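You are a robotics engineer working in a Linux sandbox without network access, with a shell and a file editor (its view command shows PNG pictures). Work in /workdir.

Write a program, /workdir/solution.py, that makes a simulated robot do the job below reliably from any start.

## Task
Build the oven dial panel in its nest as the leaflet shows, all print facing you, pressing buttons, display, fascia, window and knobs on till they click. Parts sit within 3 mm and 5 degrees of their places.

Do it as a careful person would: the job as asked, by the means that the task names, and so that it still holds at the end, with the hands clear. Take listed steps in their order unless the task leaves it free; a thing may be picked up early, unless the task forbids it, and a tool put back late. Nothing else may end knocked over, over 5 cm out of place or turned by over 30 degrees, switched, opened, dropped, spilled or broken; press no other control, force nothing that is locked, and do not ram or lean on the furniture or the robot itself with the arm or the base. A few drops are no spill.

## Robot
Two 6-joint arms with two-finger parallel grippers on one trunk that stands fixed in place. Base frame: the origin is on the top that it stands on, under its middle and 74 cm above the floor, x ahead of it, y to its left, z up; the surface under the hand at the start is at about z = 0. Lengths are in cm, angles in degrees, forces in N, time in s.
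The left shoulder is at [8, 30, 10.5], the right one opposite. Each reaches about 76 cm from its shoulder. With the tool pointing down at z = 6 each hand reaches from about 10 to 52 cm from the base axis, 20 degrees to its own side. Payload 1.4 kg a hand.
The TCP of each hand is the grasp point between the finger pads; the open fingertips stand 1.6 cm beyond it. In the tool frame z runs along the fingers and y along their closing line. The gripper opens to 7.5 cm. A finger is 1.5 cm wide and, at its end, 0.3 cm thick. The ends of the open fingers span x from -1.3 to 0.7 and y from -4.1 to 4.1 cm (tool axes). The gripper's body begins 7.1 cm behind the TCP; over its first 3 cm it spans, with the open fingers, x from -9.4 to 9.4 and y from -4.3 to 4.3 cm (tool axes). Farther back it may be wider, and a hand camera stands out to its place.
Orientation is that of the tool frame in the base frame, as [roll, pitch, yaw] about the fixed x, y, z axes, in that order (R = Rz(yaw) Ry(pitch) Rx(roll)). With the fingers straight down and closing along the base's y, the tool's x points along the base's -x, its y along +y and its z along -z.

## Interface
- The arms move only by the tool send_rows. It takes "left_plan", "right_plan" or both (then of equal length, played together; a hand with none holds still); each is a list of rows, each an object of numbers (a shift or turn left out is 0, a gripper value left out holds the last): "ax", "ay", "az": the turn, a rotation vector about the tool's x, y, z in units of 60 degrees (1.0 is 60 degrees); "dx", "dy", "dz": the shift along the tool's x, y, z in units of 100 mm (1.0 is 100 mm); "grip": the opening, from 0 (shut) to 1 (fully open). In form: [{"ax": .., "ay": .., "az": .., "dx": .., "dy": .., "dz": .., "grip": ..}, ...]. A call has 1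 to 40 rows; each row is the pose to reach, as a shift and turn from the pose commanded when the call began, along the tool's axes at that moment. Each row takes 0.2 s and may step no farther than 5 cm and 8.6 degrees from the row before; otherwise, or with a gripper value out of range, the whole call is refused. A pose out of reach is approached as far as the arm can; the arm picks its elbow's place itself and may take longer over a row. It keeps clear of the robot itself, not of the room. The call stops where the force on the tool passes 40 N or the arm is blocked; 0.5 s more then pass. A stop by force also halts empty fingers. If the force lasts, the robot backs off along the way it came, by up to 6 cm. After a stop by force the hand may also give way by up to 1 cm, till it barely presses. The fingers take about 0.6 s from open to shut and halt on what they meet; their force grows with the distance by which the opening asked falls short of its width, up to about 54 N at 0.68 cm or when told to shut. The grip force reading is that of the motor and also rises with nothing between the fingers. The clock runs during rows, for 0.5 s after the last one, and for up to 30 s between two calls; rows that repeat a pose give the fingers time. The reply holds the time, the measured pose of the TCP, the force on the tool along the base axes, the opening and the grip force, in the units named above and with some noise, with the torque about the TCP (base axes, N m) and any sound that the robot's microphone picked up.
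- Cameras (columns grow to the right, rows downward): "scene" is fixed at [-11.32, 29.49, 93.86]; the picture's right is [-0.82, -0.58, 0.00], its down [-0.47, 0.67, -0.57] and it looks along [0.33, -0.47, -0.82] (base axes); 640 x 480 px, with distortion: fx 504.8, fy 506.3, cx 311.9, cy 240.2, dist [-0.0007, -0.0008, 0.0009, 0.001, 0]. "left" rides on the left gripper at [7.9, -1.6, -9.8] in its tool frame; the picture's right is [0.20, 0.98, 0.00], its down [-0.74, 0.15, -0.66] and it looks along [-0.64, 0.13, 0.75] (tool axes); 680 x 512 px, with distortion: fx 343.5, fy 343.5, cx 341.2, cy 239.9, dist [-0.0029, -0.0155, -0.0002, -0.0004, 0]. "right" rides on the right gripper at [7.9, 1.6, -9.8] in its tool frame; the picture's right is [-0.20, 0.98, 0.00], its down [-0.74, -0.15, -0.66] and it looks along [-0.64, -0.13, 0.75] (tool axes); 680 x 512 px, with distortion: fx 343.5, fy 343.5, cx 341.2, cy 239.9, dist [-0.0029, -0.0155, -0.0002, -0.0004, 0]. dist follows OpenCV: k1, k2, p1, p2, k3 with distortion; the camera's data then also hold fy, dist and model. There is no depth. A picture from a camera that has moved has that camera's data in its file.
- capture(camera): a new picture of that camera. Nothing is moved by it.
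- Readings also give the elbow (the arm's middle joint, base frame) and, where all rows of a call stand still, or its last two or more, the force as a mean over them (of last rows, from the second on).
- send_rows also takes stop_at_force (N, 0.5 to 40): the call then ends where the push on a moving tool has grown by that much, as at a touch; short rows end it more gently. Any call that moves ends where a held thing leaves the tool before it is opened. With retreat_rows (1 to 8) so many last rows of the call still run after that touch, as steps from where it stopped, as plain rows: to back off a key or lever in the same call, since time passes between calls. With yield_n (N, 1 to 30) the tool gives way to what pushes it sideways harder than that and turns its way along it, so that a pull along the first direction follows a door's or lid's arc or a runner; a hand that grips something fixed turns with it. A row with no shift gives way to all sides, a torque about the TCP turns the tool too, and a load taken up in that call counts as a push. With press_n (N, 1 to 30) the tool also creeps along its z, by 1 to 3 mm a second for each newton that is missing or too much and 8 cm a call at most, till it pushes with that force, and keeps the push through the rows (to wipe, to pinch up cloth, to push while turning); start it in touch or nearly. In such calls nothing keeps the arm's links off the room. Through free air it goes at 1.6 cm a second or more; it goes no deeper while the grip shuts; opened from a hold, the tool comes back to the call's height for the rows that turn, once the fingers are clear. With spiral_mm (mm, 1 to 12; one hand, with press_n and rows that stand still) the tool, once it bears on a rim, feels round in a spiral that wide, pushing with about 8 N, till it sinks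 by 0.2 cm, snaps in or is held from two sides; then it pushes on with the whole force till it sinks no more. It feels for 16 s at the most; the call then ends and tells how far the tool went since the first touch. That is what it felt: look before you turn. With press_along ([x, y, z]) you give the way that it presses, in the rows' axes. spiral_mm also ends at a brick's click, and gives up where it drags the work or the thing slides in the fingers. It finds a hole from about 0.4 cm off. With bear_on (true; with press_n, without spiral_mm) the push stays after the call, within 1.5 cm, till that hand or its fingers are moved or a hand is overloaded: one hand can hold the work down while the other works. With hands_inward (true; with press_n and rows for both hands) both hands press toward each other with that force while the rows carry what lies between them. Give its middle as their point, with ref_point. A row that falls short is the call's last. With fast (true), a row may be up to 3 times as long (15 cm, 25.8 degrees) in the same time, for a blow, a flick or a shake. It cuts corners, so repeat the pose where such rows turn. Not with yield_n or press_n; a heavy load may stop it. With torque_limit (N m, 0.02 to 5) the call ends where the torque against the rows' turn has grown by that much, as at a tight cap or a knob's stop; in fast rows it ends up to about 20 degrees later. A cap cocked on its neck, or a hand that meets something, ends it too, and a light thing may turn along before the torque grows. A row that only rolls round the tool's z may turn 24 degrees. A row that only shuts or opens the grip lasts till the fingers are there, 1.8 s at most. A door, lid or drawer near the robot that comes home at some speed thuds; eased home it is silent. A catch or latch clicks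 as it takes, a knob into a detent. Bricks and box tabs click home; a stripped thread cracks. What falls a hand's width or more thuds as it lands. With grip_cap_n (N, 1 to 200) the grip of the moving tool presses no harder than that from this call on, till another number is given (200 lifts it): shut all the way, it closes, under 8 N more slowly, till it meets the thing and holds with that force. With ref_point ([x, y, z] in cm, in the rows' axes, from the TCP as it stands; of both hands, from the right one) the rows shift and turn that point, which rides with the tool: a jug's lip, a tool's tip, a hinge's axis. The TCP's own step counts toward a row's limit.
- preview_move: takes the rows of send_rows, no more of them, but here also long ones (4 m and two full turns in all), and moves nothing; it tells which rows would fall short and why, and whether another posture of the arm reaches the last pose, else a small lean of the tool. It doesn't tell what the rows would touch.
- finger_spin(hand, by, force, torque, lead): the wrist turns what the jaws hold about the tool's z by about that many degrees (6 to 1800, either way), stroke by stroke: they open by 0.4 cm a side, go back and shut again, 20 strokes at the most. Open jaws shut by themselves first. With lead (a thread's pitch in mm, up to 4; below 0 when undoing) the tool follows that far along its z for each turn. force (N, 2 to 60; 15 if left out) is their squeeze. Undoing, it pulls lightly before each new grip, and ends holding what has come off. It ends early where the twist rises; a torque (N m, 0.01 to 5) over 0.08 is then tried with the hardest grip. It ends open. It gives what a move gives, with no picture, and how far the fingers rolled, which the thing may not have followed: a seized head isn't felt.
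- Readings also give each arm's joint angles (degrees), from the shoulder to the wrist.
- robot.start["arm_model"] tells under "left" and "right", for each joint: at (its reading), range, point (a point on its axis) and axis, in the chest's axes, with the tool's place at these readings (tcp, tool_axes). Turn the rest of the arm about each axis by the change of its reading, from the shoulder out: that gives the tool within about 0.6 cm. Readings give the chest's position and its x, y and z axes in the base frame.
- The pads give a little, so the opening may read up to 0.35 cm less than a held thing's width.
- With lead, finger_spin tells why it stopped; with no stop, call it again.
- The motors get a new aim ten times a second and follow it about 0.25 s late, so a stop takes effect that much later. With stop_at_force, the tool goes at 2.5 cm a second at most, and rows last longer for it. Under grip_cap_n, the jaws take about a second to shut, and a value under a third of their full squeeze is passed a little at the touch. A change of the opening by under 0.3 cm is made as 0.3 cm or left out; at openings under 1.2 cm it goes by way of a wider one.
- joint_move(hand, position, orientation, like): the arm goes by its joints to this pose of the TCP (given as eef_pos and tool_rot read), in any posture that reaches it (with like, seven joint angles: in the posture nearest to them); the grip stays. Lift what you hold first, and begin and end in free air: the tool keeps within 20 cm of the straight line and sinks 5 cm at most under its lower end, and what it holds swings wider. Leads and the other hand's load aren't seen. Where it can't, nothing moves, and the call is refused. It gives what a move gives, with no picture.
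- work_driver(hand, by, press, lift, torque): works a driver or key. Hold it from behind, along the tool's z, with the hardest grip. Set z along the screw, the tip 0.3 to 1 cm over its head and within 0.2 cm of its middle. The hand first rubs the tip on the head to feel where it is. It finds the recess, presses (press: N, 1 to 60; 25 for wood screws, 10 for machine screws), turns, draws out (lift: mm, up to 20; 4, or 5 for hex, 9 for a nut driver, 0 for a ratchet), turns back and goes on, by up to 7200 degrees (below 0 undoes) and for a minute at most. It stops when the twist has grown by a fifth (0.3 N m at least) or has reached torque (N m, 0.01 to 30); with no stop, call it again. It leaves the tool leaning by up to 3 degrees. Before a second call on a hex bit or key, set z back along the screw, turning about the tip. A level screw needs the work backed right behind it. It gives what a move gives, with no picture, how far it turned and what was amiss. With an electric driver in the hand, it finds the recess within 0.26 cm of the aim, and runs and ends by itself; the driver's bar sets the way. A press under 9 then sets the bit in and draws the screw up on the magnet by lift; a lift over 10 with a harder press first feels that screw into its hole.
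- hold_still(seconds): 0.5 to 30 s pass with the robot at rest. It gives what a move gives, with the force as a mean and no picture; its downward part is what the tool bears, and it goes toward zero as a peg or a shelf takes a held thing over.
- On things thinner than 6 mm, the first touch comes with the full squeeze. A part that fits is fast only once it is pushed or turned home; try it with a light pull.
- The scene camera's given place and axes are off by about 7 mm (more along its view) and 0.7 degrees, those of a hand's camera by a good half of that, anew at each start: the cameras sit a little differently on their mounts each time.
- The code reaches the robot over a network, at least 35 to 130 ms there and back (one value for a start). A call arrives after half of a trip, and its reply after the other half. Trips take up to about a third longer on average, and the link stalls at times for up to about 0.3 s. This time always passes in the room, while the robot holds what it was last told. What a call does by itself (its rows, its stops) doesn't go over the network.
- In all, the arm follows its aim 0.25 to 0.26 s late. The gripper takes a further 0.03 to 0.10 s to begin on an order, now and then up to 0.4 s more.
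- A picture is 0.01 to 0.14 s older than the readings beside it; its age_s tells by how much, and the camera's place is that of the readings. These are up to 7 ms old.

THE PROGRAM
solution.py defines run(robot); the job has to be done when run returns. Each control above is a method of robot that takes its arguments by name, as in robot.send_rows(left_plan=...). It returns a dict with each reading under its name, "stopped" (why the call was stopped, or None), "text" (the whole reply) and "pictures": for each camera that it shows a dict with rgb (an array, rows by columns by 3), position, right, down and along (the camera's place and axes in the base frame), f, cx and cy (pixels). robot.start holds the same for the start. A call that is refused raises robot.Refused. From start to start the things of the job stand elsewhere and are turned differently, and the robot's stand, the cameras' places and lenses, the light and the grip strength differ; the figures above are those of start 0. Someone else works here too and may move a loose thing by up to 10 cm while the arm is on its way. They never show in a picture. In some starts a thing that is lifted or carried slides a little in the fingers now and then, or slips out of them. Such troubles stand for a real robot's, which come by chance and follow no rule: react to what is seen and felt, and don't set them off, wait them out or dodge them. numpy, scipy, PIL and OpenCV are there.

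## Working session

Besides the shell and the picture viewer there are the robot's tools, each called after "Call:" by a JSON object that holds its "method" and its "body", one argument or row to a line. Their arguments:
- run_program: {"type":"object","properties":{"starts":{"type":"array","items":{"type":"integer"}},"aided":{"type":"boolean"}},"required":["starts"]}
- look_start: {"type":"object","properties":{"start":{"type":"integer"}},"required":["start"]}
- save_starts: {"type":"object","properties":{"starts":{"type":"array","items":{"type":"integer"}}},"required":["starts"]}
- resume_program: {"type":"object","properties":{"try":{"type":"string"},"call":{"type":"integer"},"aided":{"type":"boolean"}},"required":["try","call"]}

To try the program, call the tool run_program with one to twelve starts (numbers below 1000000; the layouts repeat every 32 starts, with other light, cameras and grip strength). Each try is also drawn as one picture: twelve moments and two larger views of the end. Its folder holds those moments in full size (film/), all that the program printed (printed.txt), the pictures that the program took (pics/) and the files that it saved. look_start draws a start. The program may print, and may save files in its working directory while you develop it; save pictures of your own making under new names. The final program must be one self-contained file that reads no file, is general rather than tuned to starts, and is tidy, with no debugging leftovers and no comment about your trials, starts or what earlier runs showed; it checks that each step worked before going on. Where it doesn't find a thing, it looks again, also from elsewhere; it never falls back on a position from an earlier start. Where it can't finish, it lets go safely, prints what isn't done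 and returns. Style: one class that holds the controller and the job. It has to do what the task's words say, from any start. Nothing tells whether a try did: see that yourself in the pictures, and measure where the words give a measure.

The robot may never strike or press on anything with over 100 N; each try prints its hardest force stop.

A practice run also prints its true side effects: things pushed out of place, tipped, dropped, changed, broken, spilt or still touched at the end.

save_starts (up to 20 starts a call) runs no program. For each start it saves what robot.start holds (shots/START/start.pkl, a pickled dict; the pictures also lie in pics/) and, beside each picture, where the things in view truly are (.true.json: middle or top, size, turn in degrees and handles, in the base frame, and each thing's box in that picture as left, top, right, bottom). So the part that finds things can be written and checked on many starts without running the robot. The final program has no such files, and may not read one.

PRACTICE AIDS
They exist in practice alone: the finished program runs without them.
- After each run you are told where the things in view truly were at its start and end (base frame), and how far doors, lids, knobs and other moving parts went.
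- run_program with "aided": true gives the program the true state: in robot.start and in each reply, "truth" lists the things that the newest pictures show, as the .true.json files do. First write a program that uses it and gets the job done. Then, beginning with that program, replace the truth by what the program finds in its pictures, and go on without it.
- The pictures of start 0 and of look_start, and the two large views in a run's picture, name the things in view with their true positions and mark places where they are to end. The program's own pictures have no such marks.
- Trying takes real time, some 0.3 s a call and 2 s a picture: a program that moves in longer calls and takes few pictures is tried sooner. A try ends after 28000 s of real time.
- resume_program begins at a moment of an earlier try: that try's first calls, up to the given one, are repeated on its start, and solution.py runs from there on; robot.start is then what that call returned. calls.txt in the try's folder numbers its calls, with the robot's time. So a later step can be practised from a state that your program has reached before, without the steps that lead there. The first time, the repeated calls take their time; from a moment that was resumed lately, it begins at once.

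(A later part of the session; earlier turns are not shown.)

```bash
cd /workdir; cat src/h_job.py; cat dev/hooks.py; cat build.sh
```

```text
    # ------------------------------------------------------------ taking, setting down and seating

    def posture(self, arm, tool):
        links = self.links_for(arm, tool, 0.5)
        if links is None:
            raise Hitch("a place is out of reach")
        return links

    def examine(self, arm, thing):
        """Looks at a loose part from near by, and finds it there anew."""
        shot = self.look(arm)
        result = self.seek(shot, thing, thing.pose, 0.6, 240)
        thing.result = result  # DEV
        if result.share < 0.45 or result.count < 20:
            self.refuted.append((thing.name, thing.pose[:2, 3]))
            raise Hitch("the %s isn't where it was" % thing.name)
        self.accept(shot, thing, result)

    def take(self, thing, pick):
        """Grips a part and lifts it. False if it lies so differently that the grip has to be planned anew."""
        arm, grip = pick.arm, pick.grip

        def goal(height):
            """The grip, drawn up between the fingers."""
            closing = (thing.pose @ pick.turn @ grip.shut)[:3, 1]
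            return shift(*(height * unit(Z - closing[2] * closing))) @ thing.pose @ pick.turn @ grip.pose

        opening = min(grip.width + 1.5, 7.5)
        self.travel(arm, self.posture(arm, shift(z=3.0) @ goal(0)), opening)
        self.examine(arm, thing)
        change = to_twist(inverse(pick.pose) @ thing.pose)
        if (np.linalg.norm(change[:3]) > 1.5 or np.linalg.norm(change[3:]) > 15
                or self.hold_cost(arm, goal(0), self.hand_points(opening - 0.5), self.obstacles(thing), 2.0) is None):
            return False
        self.glide(arm, goal(1.8))
        if not self.measure(self.look(arm), thing):
            self.examine(arm, thing)
        self.settle(arm, goal(1.6), TIPS, grip.width / 2, 0.2)
        self.glide(arm, goal(0))
        if self.above(arm, goal(0), TIPS) > 0.6:
            raise Hitch("the fingers met something over the %s" % thing.name)
        self.settle(arm, goal(0), TIPS, grip.width / 2, 0.07)
        self.set_fingers(arm, 0.0)
        if not grip.width - 0.5 < arm.opening < grip.width + 0.2 + grip.skew / 25:
            raise Hitch("the fingers missed the %s" % thing.name)
        # Shutting centres the part between the pads and squares it to them.
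        thing.pose = thing.pose @ pick.turn
        slope, lever = self.relation(arm, arm.links, thing), adjoint(grip.pose @ shift(*TIPS))
        off = to_twist(inverse(thing.pose @ grip.pose) @ self.tool(arm)) * [1, 0, 1, 0, 1, 0]
        thing.taken = thing.grasp = inverse(grip.shut @ to_pose(off))
        seating = spread(*[0.05 + grip.skew / 80] * 3, 0.7 + grip.skew / 2, 2.5, 0.7 + grip.skew / 2)
        thing.taken_doubt = slope @ self.doubt @ slope.T / 2 + lever @ seating @ lever.T
        thing.slid_doubt = thing.taken_doubt + lever @ spread(0.25, 0, 0.3, 0, 8, 0) @ lever.T
        thing.pick, thing.squeezed = pick, arm.opening
        arm.held, thing.pose = thing, None
        self.rise(arm, 3.0)
        return True

    def above(self, arm, goal, point):
        """How much higher a point of the tool is than at the goal."""
        return (apply(self.tool(arm), point) - apply(goal, point))[2]

    def lower(self, arm, goal, point, stages):
        """Lowers the tool toward a pose, to these heights over it, till something bears it; returns its last height."""
        for stage in stages:
            slack = arm.slack
            for _ in range(2):  # friction in the joints may hold the tool back once
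                self.glide(arm, shift(z=stage) @ goal, 0.3)
                left = self.above(arm, goal, point)
                self.staged(arm, goal, point, stage)  # DEV
                if left < stage + 0.2:
                    break
            else:
                arm.slack = slack
                break
        return left

    def release(self, arm, room):
        """Opens the fingers and lifts them clear."""
        thing, arm.held = arm.held, None
        self.put(thing, self.tool(arm) @ thing.grasp, spread(0.3, 0.3, 0.2, 3, 3, 3))
        self.set_fingers(arm, thing.pick.grip.width + room)
        self.rise(arm, 3.0)

    def set_down(self, arm, pose):
        thing = arm.held
        thing.moves += 1
        self.travel(arm, self.posture(arm, shift(z=3.0) @ pose @ inverse(thing.grasp)))
        self.look(arm)
        self.glide(arm, shift(z=1.2) @ pose @ inverse(thing.grasp))
        self.lower(arm, pose @ inverse(thing.grasp), TIPS, (0.4, -0.1))
        self.ease(arm)
        self.release(arm, 1.5)
        self.examine(arm, thing)

    def jostle_board(self):
        """A push may shift the board a little on its posts."""
        if self.board.seat is not None:
            self.loosen(self.board, spread(0.04, 0.04, 0.01, 0, 0, 0.15))

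    def insert(self, arm, step, turned):
        """Pushes the held part into its seat, trying beside it where it meets something. True if it clicked."""
        thing, kind = arm.held, arm.held.kind

        def goal(height, offset=(0, 0)):
            return self.seat_of(step) @ turned @ shift(z=height) @ inverse(thing.grasp) @ shift(*offset)

        def foot():
            return apply(thing.grasp, [0, 0, kind.low])

        hover = self.hover_height(thing, step)
        self.travel(arm, self.posture(arm, goal(hover)))
        self.look(arm)
        self.glide(arm, goal(hover - 0.5))
        for offset in SEARCH:
            self.glide(arm, goal(kind.entry + 0.7, offset))
            for _ in range(3):
                if not {"nest", "board"} & set(self.look(arm).shows):
                    raise Hitch("the panel can't be seen")
                if not self.settle(arm, goal(kind.entry + 0.55, offset), foot(), kind.length / 2, 0.08):
                    break
            # Going straight down, the joints keep their way, so each stage makes up for the errors of the last.
            tool = self.tool(arm)
            home = shift(*(apply(goal(0, offset), foot()) - apply(tool, foot()))) @ tool
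            stages = [kind.entry + 0.25, *np.arange(kind.entry - 0.05, kind.tight, -0.6), kind.tight - 0.1]
            left = self.lower(arm, home, foot(), stages)
            self.snapped = False
            if kind.rubbed and 0.15 < left < 1.4:
                self.push(arm, shift(z=left - 0.3) @ home, foot(), 6, RUBS)
                left = self.above(arm, home, foot())
            for force in (8, 15, 22, 30) if kind.clicks else (6, 12)[:1 + (left > 0.15)]:
                if not self.snapped and not arm.adrift and (force < 20 or left < 0.25):
                    self.push(arm, shift(z=max(left - 0.3, min(left, 0.1))) @ home, foot(), force)
                    left = self.above(arm, home, foot())
            self.ease(arm)
            if self.above(arm, goal(0), foot()) > 0.15:
                self.look(arm)
            if self.above(arm, goal(0), foot()) < (0.4 if self.snapped else 0.25):
                return self.snapped
            self.rise(arm, kind.entry + 1.2 - self.above(arm, goal(0), foot()))
            self.jostle_board()
            if arm.adrift:
                self.resync(arm)
        raise Hitch("the %s doesn't go in" % thing.name)

    def press(self, arm, thing):
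        """Presses on a part with the fingertips. True if it clicks."""
        tool = self.tool(arm)
        goal = shift(*(apply(thing.pose, [0, 0, thing.kind.high]) - apply(tool, FOREMOST))) @ tool
        self.set_fingers(arm, thing.kind.span)
        self.glide(arm, shift(z=0.6) @ goal)
        self.settle(arm, shift(z=0.4) @ goal, FOREMOST, 0.0, 0.1)
        self.snapped = False
        self.lower(arm, goal, FOREMOST, (0.0,))
        for force in (12, 22, 30):
            if not self.snapped:
                self.push(arm, goal, FOREMOST, force)
        self.ease(arm)
        self.rise(arm, 2.0)
        self.set_fingers(arm, thing.pick.grip.width + 0.6)
        return self.snapped

    def height_seen(self, arm, thing, step, turned):
        """How far above its seat a picture shows a part, or None if it doesn't show it there."""
        tip = 8 / max(thing.kind.length, 4)
        for again in (False, True):
            if again:
                self.rise(arm, 2.0)
            thing.pose = None
            shot = self.look(arm)
            self.put(thing, self.seat_of(step) @ turned, spread(0.07, 0.07, 0.4, 1.5, tip, tip), self.named[step.base])
            expected = self.expect(shot, thing)
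            result = fit_well(shot.view, thing.kind.carried, expected.pose, expected.doubt)
            thing.result = result  # DEV
            self.kept(shot, thing)  # DEV
            if result.share > 0.33:
                self.learn(expected, result)
                return (inverse(self.seat_of(step)) @ thing.pose)[2, 3]
        return None

    def seat(self, arm, step, turned):
        """Fits the held part, lets go, and checks that it is home."""
        thing = arm.held
        clicked = self.insert(arm, step, turned)
        self.release(arm, 0.6)
        height = self.height_seen(arm, thing, step, turned)
        if thing.kind.clicks and not clicked and height is not None:
            clicked = self.press(arm, thing)
            height = self.height_seen(arm, thing, step, turned)
        if not clicked and (height is None or height > 0.35):
            raise Hitch("the %s isn't in its seat" % thing.name)
        if thing.kind.clicks and not clicked:
            self.unheard.append(thing.name)
        self.add_to_panel(thing, step)

    def add_to_panel(self, thing, step):
        """Makes a fitted part one with the landmark that it sits on. To the other landmark it only hides things."""
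        base = self.named[step.base]
        play = spread(0.07, 0.07, 0.05, 0.4, 0.15, 0.3) if thing is self.board else np.zeros((6, 6))
        self.put(thing, base.pose @ inverse(base.seat) @ step.seat, play, base)
        thing.seat = step.seat
        for landmark in (self.nest, self.board):
            if landmark.seat is not None and landmark is not thing:
                shape = moved(thing.kind.fitted, inverse(landmark.seat) @ step.seat)
                shows = landmark is base and thing is not self.board
                landmark.shape = joined([landmark.shape, shape if shows else plain(shape)])
        self.jostle_board()
        self.steps.pop(0)

    # ------------------------------------------------------------ the job

    def advance(self):
        """Takes one part, and seats it or sets it down in a better place."""
        step = self.steps[0]
        way = self.plan(step)
        if self.take(way.thing, way.pick):
            if way.seats:
                self.seat(way.pick.arm, step, way.place.turn)
            else:
                self.set_down(way.pick.arm, way.place.pose @ way.place.turn)

    def withdraw(self, arm):
        """Lifts a hand clear, sets down what it holds, and parks it."""
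        if not arm.held and arm.grip == 0 and arm.opening > 0.3:
            self.set_fingers(arm, arm.opening + 1.0)
        if self.tool(arm)[2, 3] < 11:
            self.rise(arm, 4.0)
        if arm.held:
            way = self.detour(arm.held, [arm.held.pick])
            if way is None:
                raise Hitch("there is no room for the %s" % arm.held.name)
            self.set_down(arm, way.place.pose @ way.place.turn)
        self.park(arm)

    def clear_hands(self):
        for arm in self.arms:
            if not arm.parked:
                self.withdraw(arm)

    def build(self):
        for arm in self.arms:
            self.find_mount(arm, self.robot.start["pictures"][arm.hand])
        lost, tries, reason = True, 0, None
        while self.steps and tries < 10:
            left = len(self.steps)
            try:
                if lost:
                    self.survey()
                lost = False
                self.advance()
            except (Hitch, self.robot.Refused) as hitch:
                lost, reason = True, hitch
                self.hitched(hitch)  # DEV
            tries = tries + 1 if len(self.steps) == left else 0
        for _ in range(3):
            try:
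                self.clear_hands()
            except (Hitch, self.robot.Refused):
                continue
        if self.steps:
            print("Not fitted: %s (%s)." % (", ".join(step.name for step in self.steps), reason))
        if self.unheard:
            print("In place, but no click was heard: %s." % ", ".join(self.unheard))


def run(robot):
    PanelBuilder(robot).build()


# ---------------------------------------------------------------- DEV HOOKS (not part of the final file)
import pickle, traceback, time, zlib, sys, os
np.set_printoptions(precision=2, suppress=True, linewidth=200)
LOGF = None; REC = []; CTL = []; NOTES = []
RESUME = None; STOP_AFTER = None
def log(*a): print(*a, file=LOGF, flush=True)
def wrap(name, before=None, after=None):
    f = getattr(PanelBuilder, name); static = isinstance(PanelBuilder.__dict__[name], staticmethod)
    def g(self, *a, **k):
        c = before(self, *a, **k) if before else None
        r = f(*a, **k) if static else f(self, *a, **k)
        if after: after(self, r, c, *a, **k)
        return r
    setattr(PanelBuilder, name, g)
def res(t, r=None): r = r or t.result; return '%s s%.2f n%d' % (t.name, r.share, r.count)
def b_send(self, arm, rows, *a, **k): return arm.joints.copy(), arm.command.copy(), self.calls
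def a_send(self, r, c, arm, rows, *a, **k):
    CTL.append((arm.hand, sys._getframe(3 if sys._getframe(2).f_code.co_name == 'steer' else 2).f_code.co_name, c[0], c[1], rows[-1], arm.joints.copy(), len(rows), arm.held and arm.held.name))
def b_note(self, arm, reply):
    extra = [l for l in reply['text'].split('\n') if not l.startswith(('left_', 'right_', 'left joints', 'right joints', 'clock', 'chest', 'head', 'stops so far'))]
    if extra: log('      TEXT', extra, 'call', self.calls)
def a_shot(self, r, c, arm, picture):
    r.i = len(REC); REC.append(dict(hand=arm.hand, jpg=cv2.imencode('.jpg', picture['rgb'], [1, 95])[1], meta={k: v for k, v in picture.items() if k != 'rgb'}, opening=arm.opening, mount=arm.mount, fits=[], cam=self.camera(r), call=self.calls, links=r.links))
def keep(self, shot, t, result, tag=''):
    REC[shot.i]['fits'].append((t.name + tag, result.pose, result.share, result.count, len(STEPS) - len(self.steps)))
def a_measure(self, r, c, shot, t):
    if t.result.count:
        keep(self, shot, t, t.result)
        if not self.surveying and t.name not in ('tray', 'rest'): log('      #%d' % shot.i, res(t), r, 'moved', to_twist(inverse(c) @ t.result.pose))
def b_measure(self, shot, t): return inverse(self.camera(shot)) @ t.pose
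def a_held(self, r, c, shot):
    t = shot.arm.held; keep(self, shot, t, t.result, '*'); slid = t.taken is not c
    log('      #%d held' % shot.i, res(t), '| s%.2f n%d' % (t.slid.share, t.slid.count), 'SLID' if slid else 'vs taken', to_twist(inverse(c) @ t.grasp), 'w %.2f' % shot.arm.opening)
    if slid: NOTES.append('slid ' + t.name)
def a_accept(self, r, c, shot, t, result):
    keep(self, shot, t, result)
    if not self.surveying: log('      #%d accept %s s%.2f n%d' % (shot.i, t.name, result.share, result.count), t.pose[:3, 3], 'yaw %.1f lean %.1f' % (yaw_of(t.pose), lean_of(t.pose)))
def b_survey(self): self.surveying = True; log('SURVEY call', self.calls, 'shot', len(REC))
def a_survey(self, r, c):
    self.surveying = False
    log('  ' + '; '.join('%s %s' % (t.name, 'MISSING' if t.pose is None else '%.1f,%.1f,%.0f c%.0f s%.0f' % (*t.pose[:2, 3], yaw_of(t.pose), t.best.colour * 100, t.best.share * 100)) for t in self.things if t.seat is None and (t.pose is None or getattr(t, 'best', None))))
def b_take(self, t, pick): log('  take', t.name, t.pose[:3, 3], pick.arm.hand, 'tilt', pick.grip.tilt, 'w', pick.grip.width, 'cost %.1f' % pick.cost, 'q', self.links_for(pick.arm, pick.pose @ pick.turn @ pick.grip.pose).round(), 'call', self.calls)
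def a_take(self, r, c, t, pick):
    if r: log('    taken: w %.2f' % t.squeezed, 'off', to_twist(pick.grip.pose @ t.taken))
    else: log('    REPLAN'); NOTES.append('replan ' + t.name)
def a_settle(self, r, c, arm, goal, point, *a): log('    settle %d calls' % (self.calls - c), apply(self.tool(arm), point) - apply(goal, point), to_twist(self.tool(arm) @ inverse(goal))[3:])
def a_lower(self, r, c, arm, goal, point, h): log('    lower: left %.2f' % r, apply(self.tool(arm), point) - apply(goal, point), to_twist(self.tool(arm) @ inverse(goal))[3:], 'F', self.reply[arm.hand + '_wrist_force'])
def where(self, arm):
    if arm.held: return to_twist(inverse(self.seat_of(self.steps[0])) @ self.tool(arm) @ arm.held.grasp)
    return apply(inverse(self.seat_of(self.steps[0])) @ self.tool(arm), FOREMOST)
def a_push(self, r, c, arm, goal, point, force, rubs=()): log('    %s %.0f' % ('rub' if len(rubs) else 'push', force), where(self, arm), 'F', self.reply[arm.hand + '_wrist_force'])
def a_ease(self, r, c, arm): log('    eased', where(self, arm)[:3], 'F', self.reply[arm.hand + '_wrist_force'])
def b_add(self, t, step): log('    SEATED', t.name, to_twist(inverse(self.seat_of(step)) @ t.pose))
def hitched(self, h):
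    if 'where it was' in str(h): log('      last seek s%.2f n%d' % self.sought)
    log('HITCH', h, 'call', self.calls, 'shot', len(REC), 'in', '>'.join(f.name for f in traceback.extract_tb(h.__traceback__) if f.name != 'g')); NOTES.append('H:%s' % str(h)[:60]); self.surveying = False
    if len([n for n in NOTES if n.startswith('H:')]) >= MAX_HITCHES: raise RuntimeError('hitches')
PanelBuilder.hitched = hitched
def surprised(self, shot, r): log('      #%d SURPRISE s%.2f n%d' % (shot.i, r.share, r.count)); NOTES.append('surprise')
PanelBuilder.surprised = surprised
def kept(self, shot, t): keep(self, shot, t, t.result); log('      #%d at seat' % shot.i, res(t))
PanelBuilder.kept = kept
def staged(self, arm, goal, point, stage): e = apply(self.tool(arm), point) - apply(goal, point); log('      stage %.2f' % stage, e, 'F', self.reply[arm.hand + '_wrist_force'])
PanelBuilder.staged = staged
def b_advance(self):
    if STOP_AFTER is not None and len(STEPS) - len(self.steps) >= STOP_AFTER: raise RuntimeError('stop')
    save(self); log('STEP', self.steps[0].name, self.steps[0].seat[:3, 3], 'call', self.calls, 'clock', self.reply['clock'], 'real %.0f cpu %.0f' % (time.time() - T0, time.process_time()))
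wrap('send', b_send, a_send); wrap('note', b_note); wrap('make_shot', None, a_shot); wrap('measure', b_measure, a_measure); wrap('measure_held', lambda self, shot: shot.arm.held.taken, a_held)
wrap('seek', None, lambda self, r, *a: setattr(self, 'sought', (r.share, r.count))); wrap('accept', None, a_accept); wrap('survey', b_survey, a_survey); wrap('take', b_take, a_take); wrap('settle', lambda self, *a: self.calls, a_settle)
wrap('lower', None, a_lower); wrap('push', None, a_push); wrap('ease', None, a_ease); wrap('add_to_panel', b_add); wrap('advance', b_advance)
wrap('set_down', lambda self, arm, pose: log('  set down at', pose[:3, 3], round(yaw_of(pose))))
wrap('seat', lambda self, arm, step, turned: log('  seat', arm.held.name, 'q', self.posture(arm, self.seat_of(step) @ turned @ inverse(arm.held.grasp)).round(), 'call', self.calls))
wrap('press', lambda self, arm, t: (log('  PRESS', t.name), NOTES.append('press ' + t.name)))
wrap('height_seen', None, lambda self, r, c, *a: log('    height seen', r and round(r, 2)))
wrap('resync', None, lambda self, r, c, arm: log('    resync', arm.joints - arm.command))
wrap('travel', None, lambda self, r, c, *a, **k: self.spare < 0 and (log('    TIGHT ROUTE %.1f' % self.spare), NOTES.append('tight %.1f' % self.spare)))
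def save(self):
    for t in self.things:
        t.result = t.slid = None
    d = {k: v for k, v in self.__dict__.items() if k != 'robot' and not callable(v)}; d['reply'] = {k: v for k, v in self.reply.items() if k != 'pictures'}
    open('state%d.pkl' % self.calls, 'wb').write(zlib.compress(pickle.dumps(d), 1))
def load(b, path):
    b.__dict__.update(pickle.loads(zlib.decompress(open(path, 'rb').read()))); b.steps = STEPS[len(STEPS) - len(b.steps):]
    for a in b.arms: a.leaning = False
    for t in b.things:
        if t.shape is t.kind.shape: t.shape = KINDS[t.name].shape
        t.kind = KINDS[t.name]; t.moves = getattr(t, 'moves', 0)
class Counting:
    def __init__(s, robot): s.r = robot; s.start = robot.start; s.Refused = robot.Refused; s.b = None
    def __getattr__(s, k):
        f = getattr(s.r, k)
        def g(**kw):
            s.b.calls += 1; return f(**kw)
        return g
MAX_HITCHES = 4
def run(robot):
    global LOGF, T0
    LOGF = open('log.txt', 'w'); T0 = time.time(); c = Counting(robot)
    if RESUME:
        b = c.b = PanelBuilder.__new__(PanelBuilder); b.robot = c; load(b, RESUME); b.find_mount = lambda *a: 1; c.start = dict(pictures=dict(left=0, right=0))
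        b.survey = lambda: b.__dict__.pop('survey')
    else:
        b = c.b = PanelBuilder(c); b.calls = 0; b.surveying = False
    try: b.build()
    except Exception as e: log(traceback.format_exc()[-900:]); print('FAILED', repr(e), len(b.steps), 'left')
    finally:
        log('END calls', b.calls, 'real %.0f cpu %.0f' % (time.time() - T0, time.process_time())); pickle.dump(REC, open('rec.pkl', 'wb')); pickle.dump(CTL, open('ctl.pkl', 'wb'))
        print('; '.join(NOTES))
#!/bin/sh
# build.sh [final]
cd /workdir; if [ "$1" = final ]; then cat src/*.py > solution.py; else cat src/*.py dev/hooks.py $1 > solution.py; fi; python -c "import ast;ast.parse(open('/workdir/solution.py').read())"; wc -l solution.py
```

```bash
cd /workdir; ./build.sh; cat dev/digest.py; cat dev/ed.py
```

```text
1791 solution.py
"""digest.py RUN [starts]: one line per start: per part 'name:tries(left..)force height'"""
import sys,glob,re
for d in sorted(glob.glob(f'/workdir/runs/{sys.argv[1]}_start*'),key=lambda p:int(p.split('start')[1])):
    s=d.split('start')[1]
    if len(sys.argv)>2 and s not in sys.argv[2].split(','): continue
    out=[]; cur=None
    for l in open(d+'/log.txt'):
        if l.startswith('  seat '): cur=[l.split()[1][:3],[],'']; out.append(cur)
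        elif l.startswith('  set down'): out.append(['~'+name,[],'']); cur=None
        elif l.startswith('  take'): name=l.split()[1][:3]; cur=None
        elif l.startswith('SURVEY'): out.append(['S',[],'']); cur=None
        elif l.startswith('HITCH'): out.append(['!'+l[6:l.index(' call')][-28:]+'!',[],'']); cur=None
        elif l.startswith('END'): out.append([l.strip()[4:],[],''])
        elif cur:
            if 'lower: left' in l: cur[1].append('%.0f'%(float(l.split()[2])*10))
            elif 'PRESS' in l: cur[1].append('P')
            elif 'heard' in l and cur[1]: cur[1][-1]+='*'
            elif '  push ' in l and float(l.split()[1])>12: cur[1][-1]+='+'
            elif 'height seen' in l: h=l.split()[-1]; cur[2]='' if h!='None' and abs(float(h))<.15 else '='+h
    print(s+':',' '.join(c[0]+(':'+','.join(c[1]) if c[1] else '')+c[2] for c in out))
def sub(f,a,b,n=1):
    f='/workdir/src/'+{'a':'a_geo','b':'b_shapes','c':'c_parts','d':'d_vision','e':'e_map','f':'f_move','g':'g_plan','h':'h_job','k':'../dev/hooks'}[f]+'.py'
    s=open(f).read(); assert s.count(a)>=1,(f,a); assert n==0 or s.count(a)==1,('ambiguous',f,a); open(f,'w').write(s.replace(a,b))
def cut(f,a,b,new):
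    """replace from a up to (not including) b"""
    f='/workdir/src/'+{'a':'a_geo','b':'b_shapes','c':'c_parts','d':'d_vision','e':'e_map','f':'f_move','g':'g_plan','h':'h_job','k':'../dev/hooks'}[f]+'.py'
    s=open(f).read(); assert s.count(a)==1,(f,a,s.count(a)); i=s.index(a); j=s.index(b,i) if b else len(s); open(f,'w').write(s[:i]+new+s[j:])
```

Call:
{"method": "run_program", "body": {
  "starts": [86,87,89,90,91,92,93,94,95,67,70,73]
}}

```text
start 86: the program ran to its end; ended at 1709 s after 894 calls; force stops 0; side effects: none; picture: runs/024_start86/film.png
truly, at the start (base frame, cm): grey back plate middle [16.2, 60.3, 1.4], turned 59.0 degrees; dial board middle [31.6, 32.8, 2.9], turned 149.0 degrees; brass spacer middle [29.4, 3.0, 1.3], turned -101.0 degrees; brass spacer middle [28.7, -0.7, 1.3], turned -101.0 degrees; brass spacer middle [27.9, -4.5, 1.3], turned -101.0 degrees; brass spacer middle [27.2, -8.2, 1.3], turned -101.0 degrees; red button middle [22.0, -7.7, 1.3], turned -101.0 degrees; orange button middle [24.3, 4.0, 1.3], turned -101.0 degrees; yellow button middle [20.4, -15.6, 1.3], turned -101.0 degrees; white button middle [22.8, -3.8, 1.3], turned -101.0 degrees; blue button middle [21.2, -11.7, 1.3], turned -101.0 degrees; green button middle [23.6, 0.1, 1.3], turned -101.0 degrees; silver-topped knob middle [26.4, -12.2, 1.3], turned -101.0 degrees; silver-topped knob middle [25.5, -16.8, 1.3], turned -101.0 degrees; digit display middle [40.9, 58.8, 0.9], turned -55.0 degrees; black fascia middle [43.8, -20.8, 1.7], turned -99.0 degrees
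truly, at the end (base frame, cm): grey back plate middle [28.5, 24.5, 2.2], turned -90.0 degrees; dial board middle [28.5, 24.5, 4.6], turned -90.0 degrees; red button middle [28.5, 32.2, 4.4], turned -40.0 degrees; orange button middle [28.5, 30.4, 4.4], turned -147.0 degrees; yellow button middle [28.5, 28.6, 4.4], turned 123.0 degrees; white button middle [28.5, 20.4, 4.4], turned -41.0 degrees; blue button middle [28.5, 18.6, 4.4], turned 169.0 degrees; green button middle [28.5, 16.8, 4.4], turned -130.0 degrees; silver-topped knob middle [28.4, 35.1, 5.9], turned -130.0 degrees; silver-topped knob middle [28.5, 13.9, 5.9], turned 124.0 degrees; digit display middle [28.5, 24.5, 3.8], turned -90.0 degrees; black fascia middle [28.5, 24.5, 3.3], turned -90.0 degrees; display window middle [28.5, 24.5, 5.2], turned -90.0 degrees; board rest middle [41.2, 56.4, 0.7], turned -75.0 degrees; leaflet middle [56.4, 21.7, 13.3], turned -89.0 degrees; panel parts tray middle [24.9, -6.3, 0.6], turned -101.0 degrees
H:the plate slipped out of the fingers; H:row 13 steps farther than a row can; nothing moved; H:row 13 steps farther than a row can; nothing moved

start 87: the program ran to its end; ended at 1497 s after 779 calls; force stops 0; side effects: none; picture: runs/024_start87/film.png
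truly, at the start (base frame, cm): grey back plate middle [16.8, 58.5, 1.4], turned -66.0 degrees; dial board middle [33.3, 22.2, 2.8], turned -104.0 degrees; brass spacer middle [19.0, 4.8, 1.3], turned -84.0 degrees; brass spacer middle [19.4, 1.0, 1.3], turned -84.0 degrees; brass spacer middle [19.8, -2.8, 1.3], turned -84.0 degrees; brass spacer middle [20.2, -6.6, 1.3], turned -84.0 degrees; red button middle [15.1, -7.7, 1.3], turned -84.0 degrees; orange button middle [13.8, 4.2, 1.3], turned -84.0 degrees; yellow button middle [15.9, -15.7, 1.3], turned -84.0 degrees; white button middle [14.7, -3.7, 1.3], turned -84.0 degrees; blue button middle [15.5, -11.7, 1.3], turned -84.0 degrees; green button middle [14.3, 0.2, 1.3], turned -84.0 degrees; silver-topped knob middle [20.6, -10.7, 1.3], turned -84.0 degrees; digit display middle [53.7, 62.6, 0.6], turned 160.0 degrees; black fascia middle [43.6, -6.1, 1.7], turned 95.0 degrees; display window middle [44.6, 47.7, 1.4], turned -85.0 degrees
truly, at the end (base frame, cm): grey back plate middle [28.5, 24.5, 2.2], turned -90.0 degrees; dial board middle [28.5, 24.5, 4.6], turned -90.0 degrees; red button middle [28.5, 32.2, 4.4], turned -9.0 degrees; orange button middle [28.5, 30.4, 4.4], turned -97.0 degrees; yellow button middle [28.5, 28.6, 4.4], turned 168.0 degrees; white button middle [28.5, 20.4, 4.4], turned -9.0 degrees; blue button middle [28.5, 18.6, 4.4], turned -129.0 degrees; green button middle [28.5, 16.8, 4.4], turned -100.0 degrees; silver-topped knob middle [28.5, 35.1, 5.9], turned -39.0 degrees; silver-topped knob middle [28.5, 13.9, 5.9], turned -22.0 degrees; digit display middle [28.5, 24.5, 3.8], turned -90.0 degrees; black fascia middle [28.5, 24.5, 3.3], turned -90.0 degrees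; display window middle [28.5, 24.5, 5.2], turned 89.0 degrees; board rest middle [40.5, 51.9, 0.7], turned -85.0 degrees; leaflet middle [58.9, 28.2, 13.3], turned -90.0 degrees
H:the fascia slipped out of the fingers; H:the fascia slipped out of the fingers; H:the knob isn't where it was

start 89: the program ran to its end; ended at 1170 s after 601 calls; force stops 0; side effects: kd fascia is still touched; picture: runs/024_start89/film.png
truly, at the start (base frame, cm): grey back plate middle [18.2, 55.6, 1.4], turned 94.0 degrees; dial board middle [35.5, 56.0, 3.1], turned -89.0 degrees; brass spacer middle [25.5, 1.7, 1.3], turned -105.0 degrees; brass spacer middle [24.5, -2.0, 1.3], turned -105.0 degrees; brass spacer middle [23.5, -5.6, 1.3], turned -105.0 degrees; brass spacer middle [22.5, -9.3, 1.3], turned -105.0 degrees; red button middle [17.3, -8.5, 1.3], turned -105.0 degrees; orange button middle [20.5, 3.1, 1.3], turned -105.0 degrees; yellow button middle [15.2, -16.2, 1.3], turned -105.0 degrees; white button middle [18.4, -4.6, 1.3], turned -105.0 degrees; blue button middle [16.3, -12.4, 1.3], turned -105.0 degrees; green button middle [19.5, -0.8, 1.3], turned -105.0 degrees; silver-topped knob middle [21.4, -13.3, 1.3], turned -105.0 degrees; silver-topped knob middle [20.2, -17.8, 1.3], turned -105.0 degrees; digit display middle [53.4, 56.4, 0.6], turned -103.0 degrees; black fascia middle [44.9, -5.1, 1.7], turned -142.0 degrees
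truly, at the end (base frame, cm): grey back plate middle [28.5, 24.5, 2.2], turned -90.0 degrees; dial board middle [28.6, 24.6, 4.5], turned -90.0 degrees; red button middle [28.6, 32.3, 4.4], turned -31.0 degrees; orange button middle [28.6, 30.5, 4.4], turned -136.0 degrees; yellow button middle [28.6, 28.7, 4.4], turned 150.0 degrees; white button middle [28.6, 20.5, 4.4], turned -32.0 degrees; blue button middle [28.6, 18.7, 4.4], turned -153.0 degrees; green button middle [28.6, 16.9, 4.4], turned -121.0 degrees; silver-topped knob middle [21.4, -13.2, 1.3], turned -105.0 degrees; silver-topped knob middle [20.2, -17.8, 1.3], turned -105.0 degrees; digit display middle [28.6, 24.6, 3.8], turned -90.0 degrees; black fascia middle [28.6, 24.5, 3.9], turned -90.0 degrees; display window middle [42.3, 51.6, 1.4], turned -89.0 degrees; leaflet middle [58.8, 30.1, 13.3], turned -93.0 degrees; panel parts tray middle [20.4, -7.3, 0.6], turned -105.0 degrees; board rest middle [38.5, 56.1, 0.7], turned -89.0 degrees
FAILED RuntimeError('hitches') 4 left
slid display; H:row 13 steps farther than a row can; nothing moved; H:row 13 steps farther than a row can; nothing moved; H:the fascia isn't where it was; H:row 13 steps farther than a row can; nothing moved

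start 90: the program ran to its end; ended at 1901 s after 1175 calls; force stops 0; side effects: none; picture: runs/024_start90/film.png
truly, at the start (base frame, cm): grey back plate middle [17.4, 18.5, 1.4], turned 93.0 degrees; dial board middle [41.0, 24.4, 2.5], turned -21.0 degrees; brass spacer middle [28.0, -37.5, 1.3], turned -99.0 degrees; brass spacer middle [27.4, -41.3, 1.3], turned -99.0 degrees; brass spacer middle [26.8, -45.0, 1.3], turned -99.0 degrees; brass spacer middle [26.2, -48.8, 1.3], turned -99.0 degrees; red button middle [21.0, -48.6, 1.3], turned -99.0 degrees; orange button middle [22.9, -36.7, 1.3], turned -99.0 degrees; yellow button middle [19.8, -56.5, 1.3], turned -99.0 degrees; white button middle [21.6, -44.6, 1.3], turned -99.0 degrees; blue button middle [20.4, -52.5, 1.3], turned -99.0 degrees; green button middle [22.3, -40.7, 1.3], turned -99.0 degrees; silver-topped knob middle [25.6, -52.8, 1.3], turned -99.0 degrees; silver-topped knob middle [24.9, -57.5, 1.3], turned -99.0 degrees; digit display middle [31.0, -2.1, 1.6], turned -137.0 degrees; black fascia middle [52.1, -51.1, 1.7], turned -165.0 degrees
truly, at the end (base frame, cm): grey back plate middle [28.5, -15.5, 2.2], turned -90.0 degrees; dial board middle [28.4, -15.4, 4.6], turned -90.0 degrees; red button middle [28.5, -7.7, 4.4], turned -53.0 degrees; orange button middle [28.5, -9.5, 4.4], turned 7.0 degrees; yellow button middle [28.4, -11.3, 4.4], turned 52.0 degrees; white button middle [28.4, -19.5, 4.4], turned -53.0 degrees; blue button middle [28.4, -21.3, 4.4], turned -129.0 degrees; green button middle [28.4, -23.1, 4.4], turned -157.0 degrees; silver-topped knob middle [25.6, -52.8, 1.3], turned -99.0 degrees; silver-topped knob middle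 [24.9, -57.5, 1.3], turned -99.0 degrees; digit display middle [28.4, -15.4, 3.8], turned -90.0 degrees; black fascia middle [28.5, -15.5, 3.3], turned -90.0 degrees; display window middle [28.2, -15.1, 5.4], turned -90.0 degrees; leaflet middle [50.3, -20.2, 13.3], turned -90.0 degrees; panel parts tray middle [23.9, -47.0, 0.6], turned -99.0 degrees; board rest middle [38.6, 14.5, 0.7], turned -89.0 degrees
FAILED RuntimeError('hitches') 3 left
H:the display isn't where it was; tight -0.4; surprise; surprise; slid plate; H:the plate doesn't go in; H:row 14 steps farther than a row can; nothing moved; press window; H:a straight move is out of reach

start 91: the program ran to its end; ended at 1292 s after 664 calls; force stops 0; side effects: none; picture: runs/024_start91/film.png
truly, at the start (base frame, cm): grey back plate middle [23.0, 45.1, 1.4], turned -66.0 degrees; dial board middle [26.0, 17.0, 2.5], turned -18.0 degrees; brass spacer middle [25.9, -9.7, 1.3], turned -89.0 degrees; brass spacer middle [25.9, -13.5, 1.3], turned -89.0 degrees; brass spacer middle [25.9, -17.3, 1.3], turned -89.0 degrees; brass spacer middle [26.0, -21.1, 1.3], turned -89.0 degrees; red button middle [20.8, -21.8, 1.3], turned -89.0 degrees; orange button middle [20.7, -9.8, 1.3], turned -89.0 degrees; yellow button middle [20.9, -29.8, 1.3], turned -89.0 degrees; white button middle [20.7, -17.8, 1.3], turned -89.0 degrees; blue button middle [20.8, -25.8, 1.3], turned -89.0 degrees; green button middle [20.7, -13.8, 1.3], turned -89.0 degrees; silver-topped knob middle [26.0, -25.2, 1.3], turned -89.0 degrees; silver-topped knob middle [26.1, -29.9, 1.3], turned -89.0 degrees; digit display middle [44.0, 59.1, 0.8], turned -119.0 degrees; black fascia middle [40.3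, -19.7, 1.7], turned -67.0 degrees
truly, at the end (base frame, cm): grey back plate middle [28.5, 14.5, 2.2], turned -90.0 degrees; dial board middle [28.4, 14.5, 4.6], turned -90.0 degrees; red button middle [28.4, 22.2, 4.4], turned -135.0 degrees; orange button middle [28.4, 20.4, 4.4], turned -105.0 degrees; yellow button middle [28.4, 18.6, 4.4], turned -44.0 degrees; white button middle [28.4, 10.4, 4.4], turned 45.0 degrees; blue button middle [28.4, 8.6, 4.4], turned -105.0 degrees; green button middle [28.4, 6.8, 4.4], turned 165.0 degrees; silver-topped knob middle [28.4, 25.1, 5.9], turned 32.0 degrees; silver-topped knob middle [28.4, 3.9, 5.9], turned -15.0 degrees; digit display middle [28.4, 14.4, 3.9], turned -91.0 degrees; black fascia middle [28.5, 14.5, 3.3], turned -90.0 degrees; display window middle [28.5, 14.5, 5.2], turned 89.0 degrees; board rest middle [39.4, 47.1, 0.7], turned -91.0 degrees; panel parts tray middle [23.4, -19.8, 0.6], turned -89.0 degrees
H:the board isn't where it was

start 92: the program ran to its end; ended at 1089 s after 600 calls; force stops 0; side effects: none; picture: runs/024_start92/film.png
truly, at the start (base frame, cm): grey back plate middle [19.6, 10.5, 1.4], turned -73.0 degrees; dial board middle [42.3, 16.9, 1.9], turned -171.0 degrees; brass spacer middle [14.2, -42.5, 1.3], turned -61.0 degrees; brass spacer middle [16.0, -45.9, 1.3], turned -61.0 degrees; brass spacer middle [17.8, -49.2, 1.3], turned -61.0 degrees; brass spacer middle [19.7, -52.5, 1.3], turned -61.0 degrees; red button middle [15.4, -55.5, 1.3], turned -61.0 degrees; orange button middle [9.6, -45.0, 1.3], turned -61.0 degrees; yellow button middle [19.3, -62.5, 1.3], turned -61.0 degrees; white button middle [13.5, -52.0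, 1.3], turned -61.0 degrees; blue button middle [17.4, -59.0, 1.3], turned -61.0 degrees; green button middle [11.6, -48.5, 1.3], turned -61.0 degrees; silver-topped knob middle [21.7, -56.1, 1.3], turned -61.0 degrees; silver-topped knob middle [23.9, -60.2, 1.3], turned -61.0 degrees; digit display middle [22.0, -12.1, 0.6], turned -67.0 degrees; black fascia middle [45.3, -66.9, 1.7], turned -89.0 degrees
truly, at the end (base frame, cm): grey back plate middle [28.5, -25.5, 2.2], turned -90.0 degrees; dial board middle [28.5, -25.5, 4.6], turned -90.0 degrees; red button middle [28.5, -17.8, 4.4], turned 0.0 degrees; orange button middle [28.5, -19.6, 4.4], turned 59.0 degrees; white button middle [28.5, -29.6, 4.4], turned -2.0 degrees; blue button middle [28.5, -31.4, 4.4], turned -91.0 degrees; silver-topped knob middle [28.5, -36.1, 5.9], turned -1.0 degrees; silver-topped knob middle [28.5, -14.9, 5.9], turned -1.0 degrees; black fascia middle [28.5, -25.5, 3.3], turned -90.0 degrees; display window middle [28.5, -25.5, 5.2], turned -90.0 degrees; panel parts tray middle [16.7, -52.5, 0.6], turned -61.0 degrees; pink parts rack middle [30.0, 67.5, 0.8], turned -90.0 degrees
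H:the spacer isn't where it was; slid fascia

start 93: the program ran to its end; ended at 1283 s after 654 calls; force stops 0; side effects: none; picture: runs/024_start93/film.png
truly, at the start (base frame, cm): grey back plate middle [22.5, 7.1, 1.4], turned -76.0 degrees; dial board middle [22.0, -20.2, 2.3], turned 124.0 degrees; brass spacer middle [27.0, -52.7, 1.3], turned -118.0 degrees; brass spacer middle [25.2, -56.1, 1.3], turned -118.0 degrees; brass spacer middle [23.4, -59.4, 1.3], turned -118.0 degrees; brass spacer middle [21.6, -62.8, 1.3], turned -118.0 degrees; red button middle [16.8, -60.9, 1.3], turned -118.0 degrees; orange button middle [22.4, -50.3, 1.3], turned -118.0 degrees; yellow button middle [13.0, -67.9, 1.3], turned -118.0 degrees; white button middle [18.6, -57.3, 1.3], turned -118.0 degrees; blue button middle [14.9, -64.4, 1.3], turned -118.0 degrees; green button middle [20.5, -53.8, 1.3], turned -118.0 degrees; silver-topped knob middle [19.7, -66.4, 1.3], turned -118.0 degrees; silver-topped knob middle [17.5, -70.5, 1.3], turned -118.0 degrees; digit display middle [33.1, 2.5, 1.3], turned -62.0 degrees; black fascia middle [53.1, -60.3, 1.7], turned 53.0 degrees
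truly, at the end (base frame, cm): grey back plate middle [28.5, -25.4, 2.2], turned -90.0 degrees; dial board middle [28.4, -25.4, 4.6], turned -90.0 degrees; brass spacer middle [27.0, -15.5, 2.0], turned -73.0 degrees; brass spacer middle [29.8, -35.5, 2.0], turned -59.0 degrees; brass spacer middle [27.0, -35.5, 2.0], turned -73.0 degrees; red button middle [28.4, -17.7, 4.4], turned -42.0 degrees; orange button middle [28.4, -19.5, 4.4], turned 13.0 degrees; yellow button middle [28.4, -21.3, 4.4], turned -133.0 degrees; white button middle [28.4, -29.5, 4.4], turned -60.0 degrees; blue button middle [28.4, -31.3, 4.4], turned -134.0 degrees; green button middle [28.4, -33.1, 4.4], turned -149.0 degrees; silver-topped knob middle [19.7, -66.4, 1.3], turned -118.0 degrees; silver-topped knob middle [17.5, -70.5, 1.3], turned -118.0 degrees; digit display middle [28.4, -25.4, 3.9], turned -90.0 degrees; black fascia middle [17.0, -10.0, 1.7], turned -90.0 degrees; display window middle [42.8, 2.1, 1.4], turned -85.0 degrees
FAILED RuntimeError('hitches') 4 left
replan display; H:row 14 steps farther than a row can; nothing moved; H:row 14 steps farther than a row can; nothing moved; H:row 14 steps farther than a row can; nothing moved; H:the fascia slipped out of the fingers

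start 94: the program ran to its end; ended at 1213 s after 653 calls; force stops 0; side effects: none; picture: runs/024_start94/film.png
truly, at the start (base frame, cm): grey back plate middle [10.3, 57.0, 1.4], turned -58.0 degrees; dial board middle [38.1, 58.6, 3.1], turned -96.0 degrees; brass spacer middle [24.0, -0.2, 1.3], turned -95.0 degrees; brass spacer middle [23.7, -4.0, 1.3], turned -95.0 degrees; brass spacer middle [23.3, -7.8, 1.3], turned -95.0 degrees; brass spacer middle [23.0, -11.6, 1.3], turned -95.0 degrees; red button middle [17.8, -11.7, 1.3], turned -95.0 degrees; orange button middle [18.8, 0.2, 1.3], turned -95.0 degrees; white button middle [18.1, -7.7, 1.3], turned -95.0 degrees; blue button middle [17.4, -15.7, 1.3], turned -95.0 degrees; green button middle [18.5, -3.7, 1.3], turned -95.0 degrees; silver-topped knob middle [22.6, -15.7, 1.3], turned -95.0 degrees; digit display middle [35.0, 31.5, 0.6], turned 115.0 degrees; black fascia middle [45.8, -10.3, 1.7], turned 20.0 degrees; display window middle [44.4, 53.5, 1.4], turned -96.0 degrees; leaflet middle [56.5, 22.8, 13.3], turned -87.0 degrees
truly, at the end (base frame, cm): grey back plate middle [28.5, 24.5, 2.2], turned -90.0 degrees; dial board middle [28.5, 24.5, 4.6], turned -90.0 degrees; red button middle [28.6, 32.2, 4.4], turned -51.0 degrees; orange button middle [28.5, 30.4, 4.4], turned -125.0 degrees; yellow button middle [28.5, 28.6, 4.4], turned 146.0 degrees; white button middle [28.5, 20.4, 4.4], turned -20.0 degrees; blue button middle [28.5, 18.6, 4.4], turned 160.0 degrees; green button middle [28.5, 16.8, 4.4], turned 169.0 degrees; silver-topped knob middle [28.6, 35.1, 5.9], turned -125.0 degrees; silver-topped knob middle [28.5, 13.9, 5.9], turned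 55.0 degrees; digit display middle [28.5, 24.5, 3.8], turned -90.0 degrees; black fascia middle [28.5, 24.5, 3.3], turned -90.0 degrees; display window middle [28.5, 24.5, 5.2], turned 90.0 degrees; board rest middle [41.1, 58.3, 0.7], turned -96.0 degrees; panel parts tray middle [20.5, -10.0, 0.6], turned -95.0 degrees; leaflet middle [56.5, 22.8, 13.3], turned -87.0 degrees
H:the green isn't where it was

start 95: the program ran to its end; ended at 943 s after 541 calls; force stops 0; side effects: none; picture: runs/024_start95/film.png
truly, at the start (base frame, cm): grey back plate middle [22.6, 7.3, 1.4], turned -101.0 degrees; dial board middle [35.2, 6.8, 3.1], turned -90.0 degrees; brass spacer middle [25.2, -47.1, 1.3], turned -77.0 degrees; brass spacer middle [26.1, -50.8, 1.3], turned -77.0 degrees; brass spacer middle [26.9, -54.5, 1.3], turned -77.0 degrees; brass spacer middle [27.8, -58.2, 1.3], turned -77.0 degrees; red button middle [22.9, -59.9, 1.3], turned -77.0 degrees; orange button middle [20.1, -48.3, 1.3], turned -77.0 degrees; yellow button middle [24.7, -67.7, 1.3], turned -77.0 degrees; white button middle [22.0, -56.0, 1.3], turned -77.0 degrees; blue button middle [23.8, -63.8, 1.3], turned -77.0 degrees; green button middle [21.1, -52.2, 1.3], turned -77.0 degrees; silver-topped knob middle [28.8, -62.1, 1.3], turned -77.0 degrees; silver-topped knob middle [29.8, -66.7, 1.3], turned -77.0 degrees; digit display middle [45.2, 15.6, 0.8], turned -22.0 degrees; black fascia middle [40.8, -56.6, 1.7], turned -86.0 degrees
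truly, at the end (base frame, cm): grey back plate middle [28.5, -25.5, 2.2], turned -90.0 degrees; dial board middle [28.5, -25.5, 4.6], turned -90.0 degrees; brass spacer middle [29.9, -15.5, 2.0], turned -27.0 degrees; brass spacer middle [27.1, -35.5, 2.0], turned -26.0 degrees; red button middle [28.5, -17.8, 4.4], turned -17.0 degrees; orange button middle [28.5, -19.6, 4.4], turned 77.0 degrees; yellow button middle [28.5, -21.4, 4.4], turned -107.0 degrees; white button middle [28.5, -29.6, 4.4], turned -17.0 degrees; blue button middle [28.5, -31.4, 4.4], turned -17.0 degrees; green button middle [28.5, -33.2, 4.4], turned -107.0 degrees; silver-topped knob middle [28.5, -36.1, 5.9], turned -16.0 degrees; silver-topped knob middle [28.5, -14.9, 5.9], turned -18.0 degrees; digit display middle [28.5, -25.5, 3.8], turned -90.0 degrees; black fascia middle [28.5, -25.5, 3.3], turned -90.0 degrees; display window middle [28.5, -25.5, 5.2], turned -90.0 degrees; panel parts tray middle [25.0, -57.4, 0.6], turned -77.0 degrees
slid knob

start 67: the program ran to its end; ended at 913 s after 534 calls; force stops 0; side effects: none; picture: runs/024_start67/film.png
truly, at the start (base frame, cm): grey back plate middle [27.7, 60.1, 1.4], turned 93.0 degrees; dial board middle [29.6, 36.0, 3.1], turned -144.0 degrees; brass spacer middle [15.5, 11.4, 1.3], turned -73.0 degrees; brass spacer middle [16.6, 7.7, 1.3], turned -73.0 degrees; brass spacer middle [17.7, 4.1, 1.3], turned -73.0 degrees; brass spacer middle [18.8, 0.5, 1.3], turned -73.0 degrees; red button middle [14.0, -1.6, 1.3], turned -73.0 degrees; orange button middle [10.5, 9.9, 1.3], turned -73.0 degrees; yellow button middle [16.3, -9.3, 1.3], turned -73.0 degrees; white button middle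 [12.9, 2.2, 1.3], turned -73.0 degrees; blue button middle [15.2, -5.5, 1.3], turned -73.0 degrees; green button middle [11.7, 6.0, 1.3], turned -73.0 degrees; silver-topped knob middle [20.0, -3.5, 1.3], turned -73.0 degrees; silver-topped knob middle [21.4, -8.0, 1.3], turned -73.0 degrees; black fascia middle [40.6, -1.6, 1.7], turned -82.0 degrees; display window middle [43.3, 50.0, 1.4], turned -90.0 degrees
truly, at the end (base frame, cm): grey back plate middle [28.5, 24.5, 2.2], turned -90.0 degrees; dial board middle [28.4, 24.6, 4.6], turned -90.0 degrees; red button middle [28.5, 32.3, 4.4], turned 3.0 degrees; orange button middle [28.5, 30.5, 4.4], turned -88.0 degrees; yellow button middle [28.5, 28.7, 4.4], turned -91.0 degrees; white button middle [28.4, 20.5, 4.4], turned 3.0 degrees; blue button middle [28.4, 18.7, 4.4], turned -88.0 degrees; green button middle [28.4, 16.9, 4.4], turned -90.0 degrees; silver-topped knob middle [28.5, 35.2, 5.9], turned -13.0 degrees; silver-topped knob middle [28.4, 14.0, 5.9], turned -13.0 degrees; digit display middle [28.4, 24.6, 3.8], turned -90.0 degrees; black fascia middle [28.4, 24.5, 3.3], turned -90.0 degrees; display window middle [28.4, 24.5, 5.2], turned 89.0 degrees; board rest middle [39.5, 54.5, 0.7], turned -90.0 degrees; leaflet middle [60.0, 31.1, 13.3], turned -84.0 degrees

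start 70: the program ran to its end; ended at 1034 s after 580 calls; force stops 0; side effects: none; picture: runs/024_start70/film.png
truly, at the start (base frame, cm): grey back plate middle [21.8, 10.4, 1.4], turned -70.0 degrees; dial board middle [23.9, -19.1, 2.7], turned -155.0 degrees; brass spacer middle [20.3, -47.3, 1.3], turned -93.0 degrees; brass spacer middle [20.1, -51.1, 1.3], turned -93.0 degrees; brass spacer middle [19.9, -54.9, 1.3], turned -93.0 degrees; brass spacer middle [19.7, -58.6, 1.3], turned -93.0 degrees; red button middle [14.5, -59.0, 1.3], turned -93.0 degrees; orange button middle [15.1, -47.0, 1.3], turned -93.0 degrees; yellow button middle [14.1, -67.0, 1.3], turned -93.0 degrees; white button middle [14.7, -55.0, 1.3], turned -93.0 degrees; blue button middle [14.3, -63.0, 1.3], turned -93.0 degrees; green button middle [14.9, -51.0, 1.3], turned -93.0 degrees; silver-topped knob middle [19.5, -62.7, 1.3], turned -93.0 degrees; silver-topped knob middle [19.3, -67.4, 1.3], turned -93.0 degrees; digit display middle [62.8, 7.7, 0.6], turned 121.0 degrees; black fascia middle [46.3, -66.1, 1.7], turned -140.0 degrees
truly, at the end (base frame, cm): grey back plate middle [28.5, -25.5, 2.2], turned -90.0 degrees; dial board middle [28.4, -25.5, 4.6], turned -90.0 degrees; brass spacer middle [27.1, -15.5, 2.0], turned -29.0 degrees; brass spacer middle [29.9, -15.5, 2.0], turned -27.0 degrees; brass spacer middle [29.8, -35.5, 2.0], turned -27.0 degrees; red button middle [28.4, -17.8, 4.4], turned -19.0 degrees; orange button middle [28.4, -19.6, 4.4], turned 57.0 degrees; yellow button middle [28.4, -21.4, 4.4], turned -105.0 degrees; white button middle [28.4, -29.6, 4.4], turned -16.0 degrees; blue button middle [28.4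, -31.4, 4.4], turned -107.0 degrees; green button middle [28.4, -33.2, 4.4], turned -107.0 degrees; silver-topped knob middle [28.4, -36.1, 5.9], turned -16.0 degrees; silver-topped knob middle [28.4, -14.9, 5.9], turned -17.0 degrees; digit display middle [28.4, -25.5, 3.8], turned -90.0 degrees; black fascia middle [28.5, -25.5, 3.3], turned -90.0 degrees; display window middle [28.5, -25.5, 5.2], turned -90.0 degrees
slid display

start 73: the program ran to its end; ended at 1368 s after 768 calls; force stops 0; side effects: none; picture: runs/024_start73/film.png
truly, at the start (base frame, cm): grey back plate middle [10.9, 50.7, 1.4], turned 116.0 degrees; dial board middle [50.3, 59.6, 1.7], turned 88.0 degrees; brass spacer middle [28.3, -0.2, 1.3], turned -102.0 degrees; brass spacer middle [27.6, -4.0, 1.3], turned -102.0 degrees; brass spacer middle [26.8, -7.7, 1.3], turned -102.0 degrees; brass spacer middle [26.0, -11.4, 1.3], turned -102.0 degrees; red button middle [20.8, -11.0, 1.3], turned -102.0 degrees; orange button middle [23.2, 0.8, 1.3], turned -102.0 degrees; yellow button middle [19.2, -18.8, 1.3], turned -102.0 degrees; white button middle [21.6, -7.0, 1.3], turned -102.0 degrees; blue button middle [20.0, -14.9, 1.3], turned -102.0 degrees; green button middle [22.4, -3.1, 1.3], turned -102.0 degrees; silver-topped knob middle [25.2, -15.4, 1.3], turned -102.0 degrees; silver-topped knob middle [24.3, -20.0, 1.3], turned -102.0 degrees; digit display middle [35.2, 36.6, 0.8], turned 18.0 degrees; black fascia middle [52.2, -8.5, 1.7], turned 163.0 degrees
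truly, at the end (base frame, cm): grey back plate middle [28.5, 24.5, 2.2], turned -90.0 degrees; dial board middle [28.5, 24.6, 4.6], turned -90.0 degrees; red button middle [28.5, 32.3, 4.4], turned -11.0 degrees; orange button middle [28.5, 30.5, 4.4], turned -132.0 degrees; yellow button middle [28.5, 28.7, 4.4], turned 138.0 degrees; white button middle [28.5, 20.5, 4.4], turned -29.0 degrees; blue button middle [28.5, 18.7, 4.4], turned 154.0 degrees; green button middle [28.5, 16.9, 4.4], turned -115.0 degrees; silver-topped knob middle [28.5, 35.2, 5.9], turned 79.0 degrees; silver-topped knob middle [28.5, 14.0, 5.9], turned 48.0 degrees; digit display middle [28.5, 24.5, 3.8], turned -90.0 degrees; black fascia middle [28.5, 24.5, 3.3], turned -90.0 degrees; display window middle [28.5, 24.5, 5.2], turned 90.0 degrees; board rest middle [35.5, 57.8, 0.7], turned -82.0 degrees; panel parts tray middle [23.8, -9.5, 0.6], turned -102.0 degrees; leaflet middle [56.7, 22.8, 13.3], turned -91.0 degrees
H:the spacer isn't where it was; slid orange; H:row 13 steps farther than a row can; nothing moved
```

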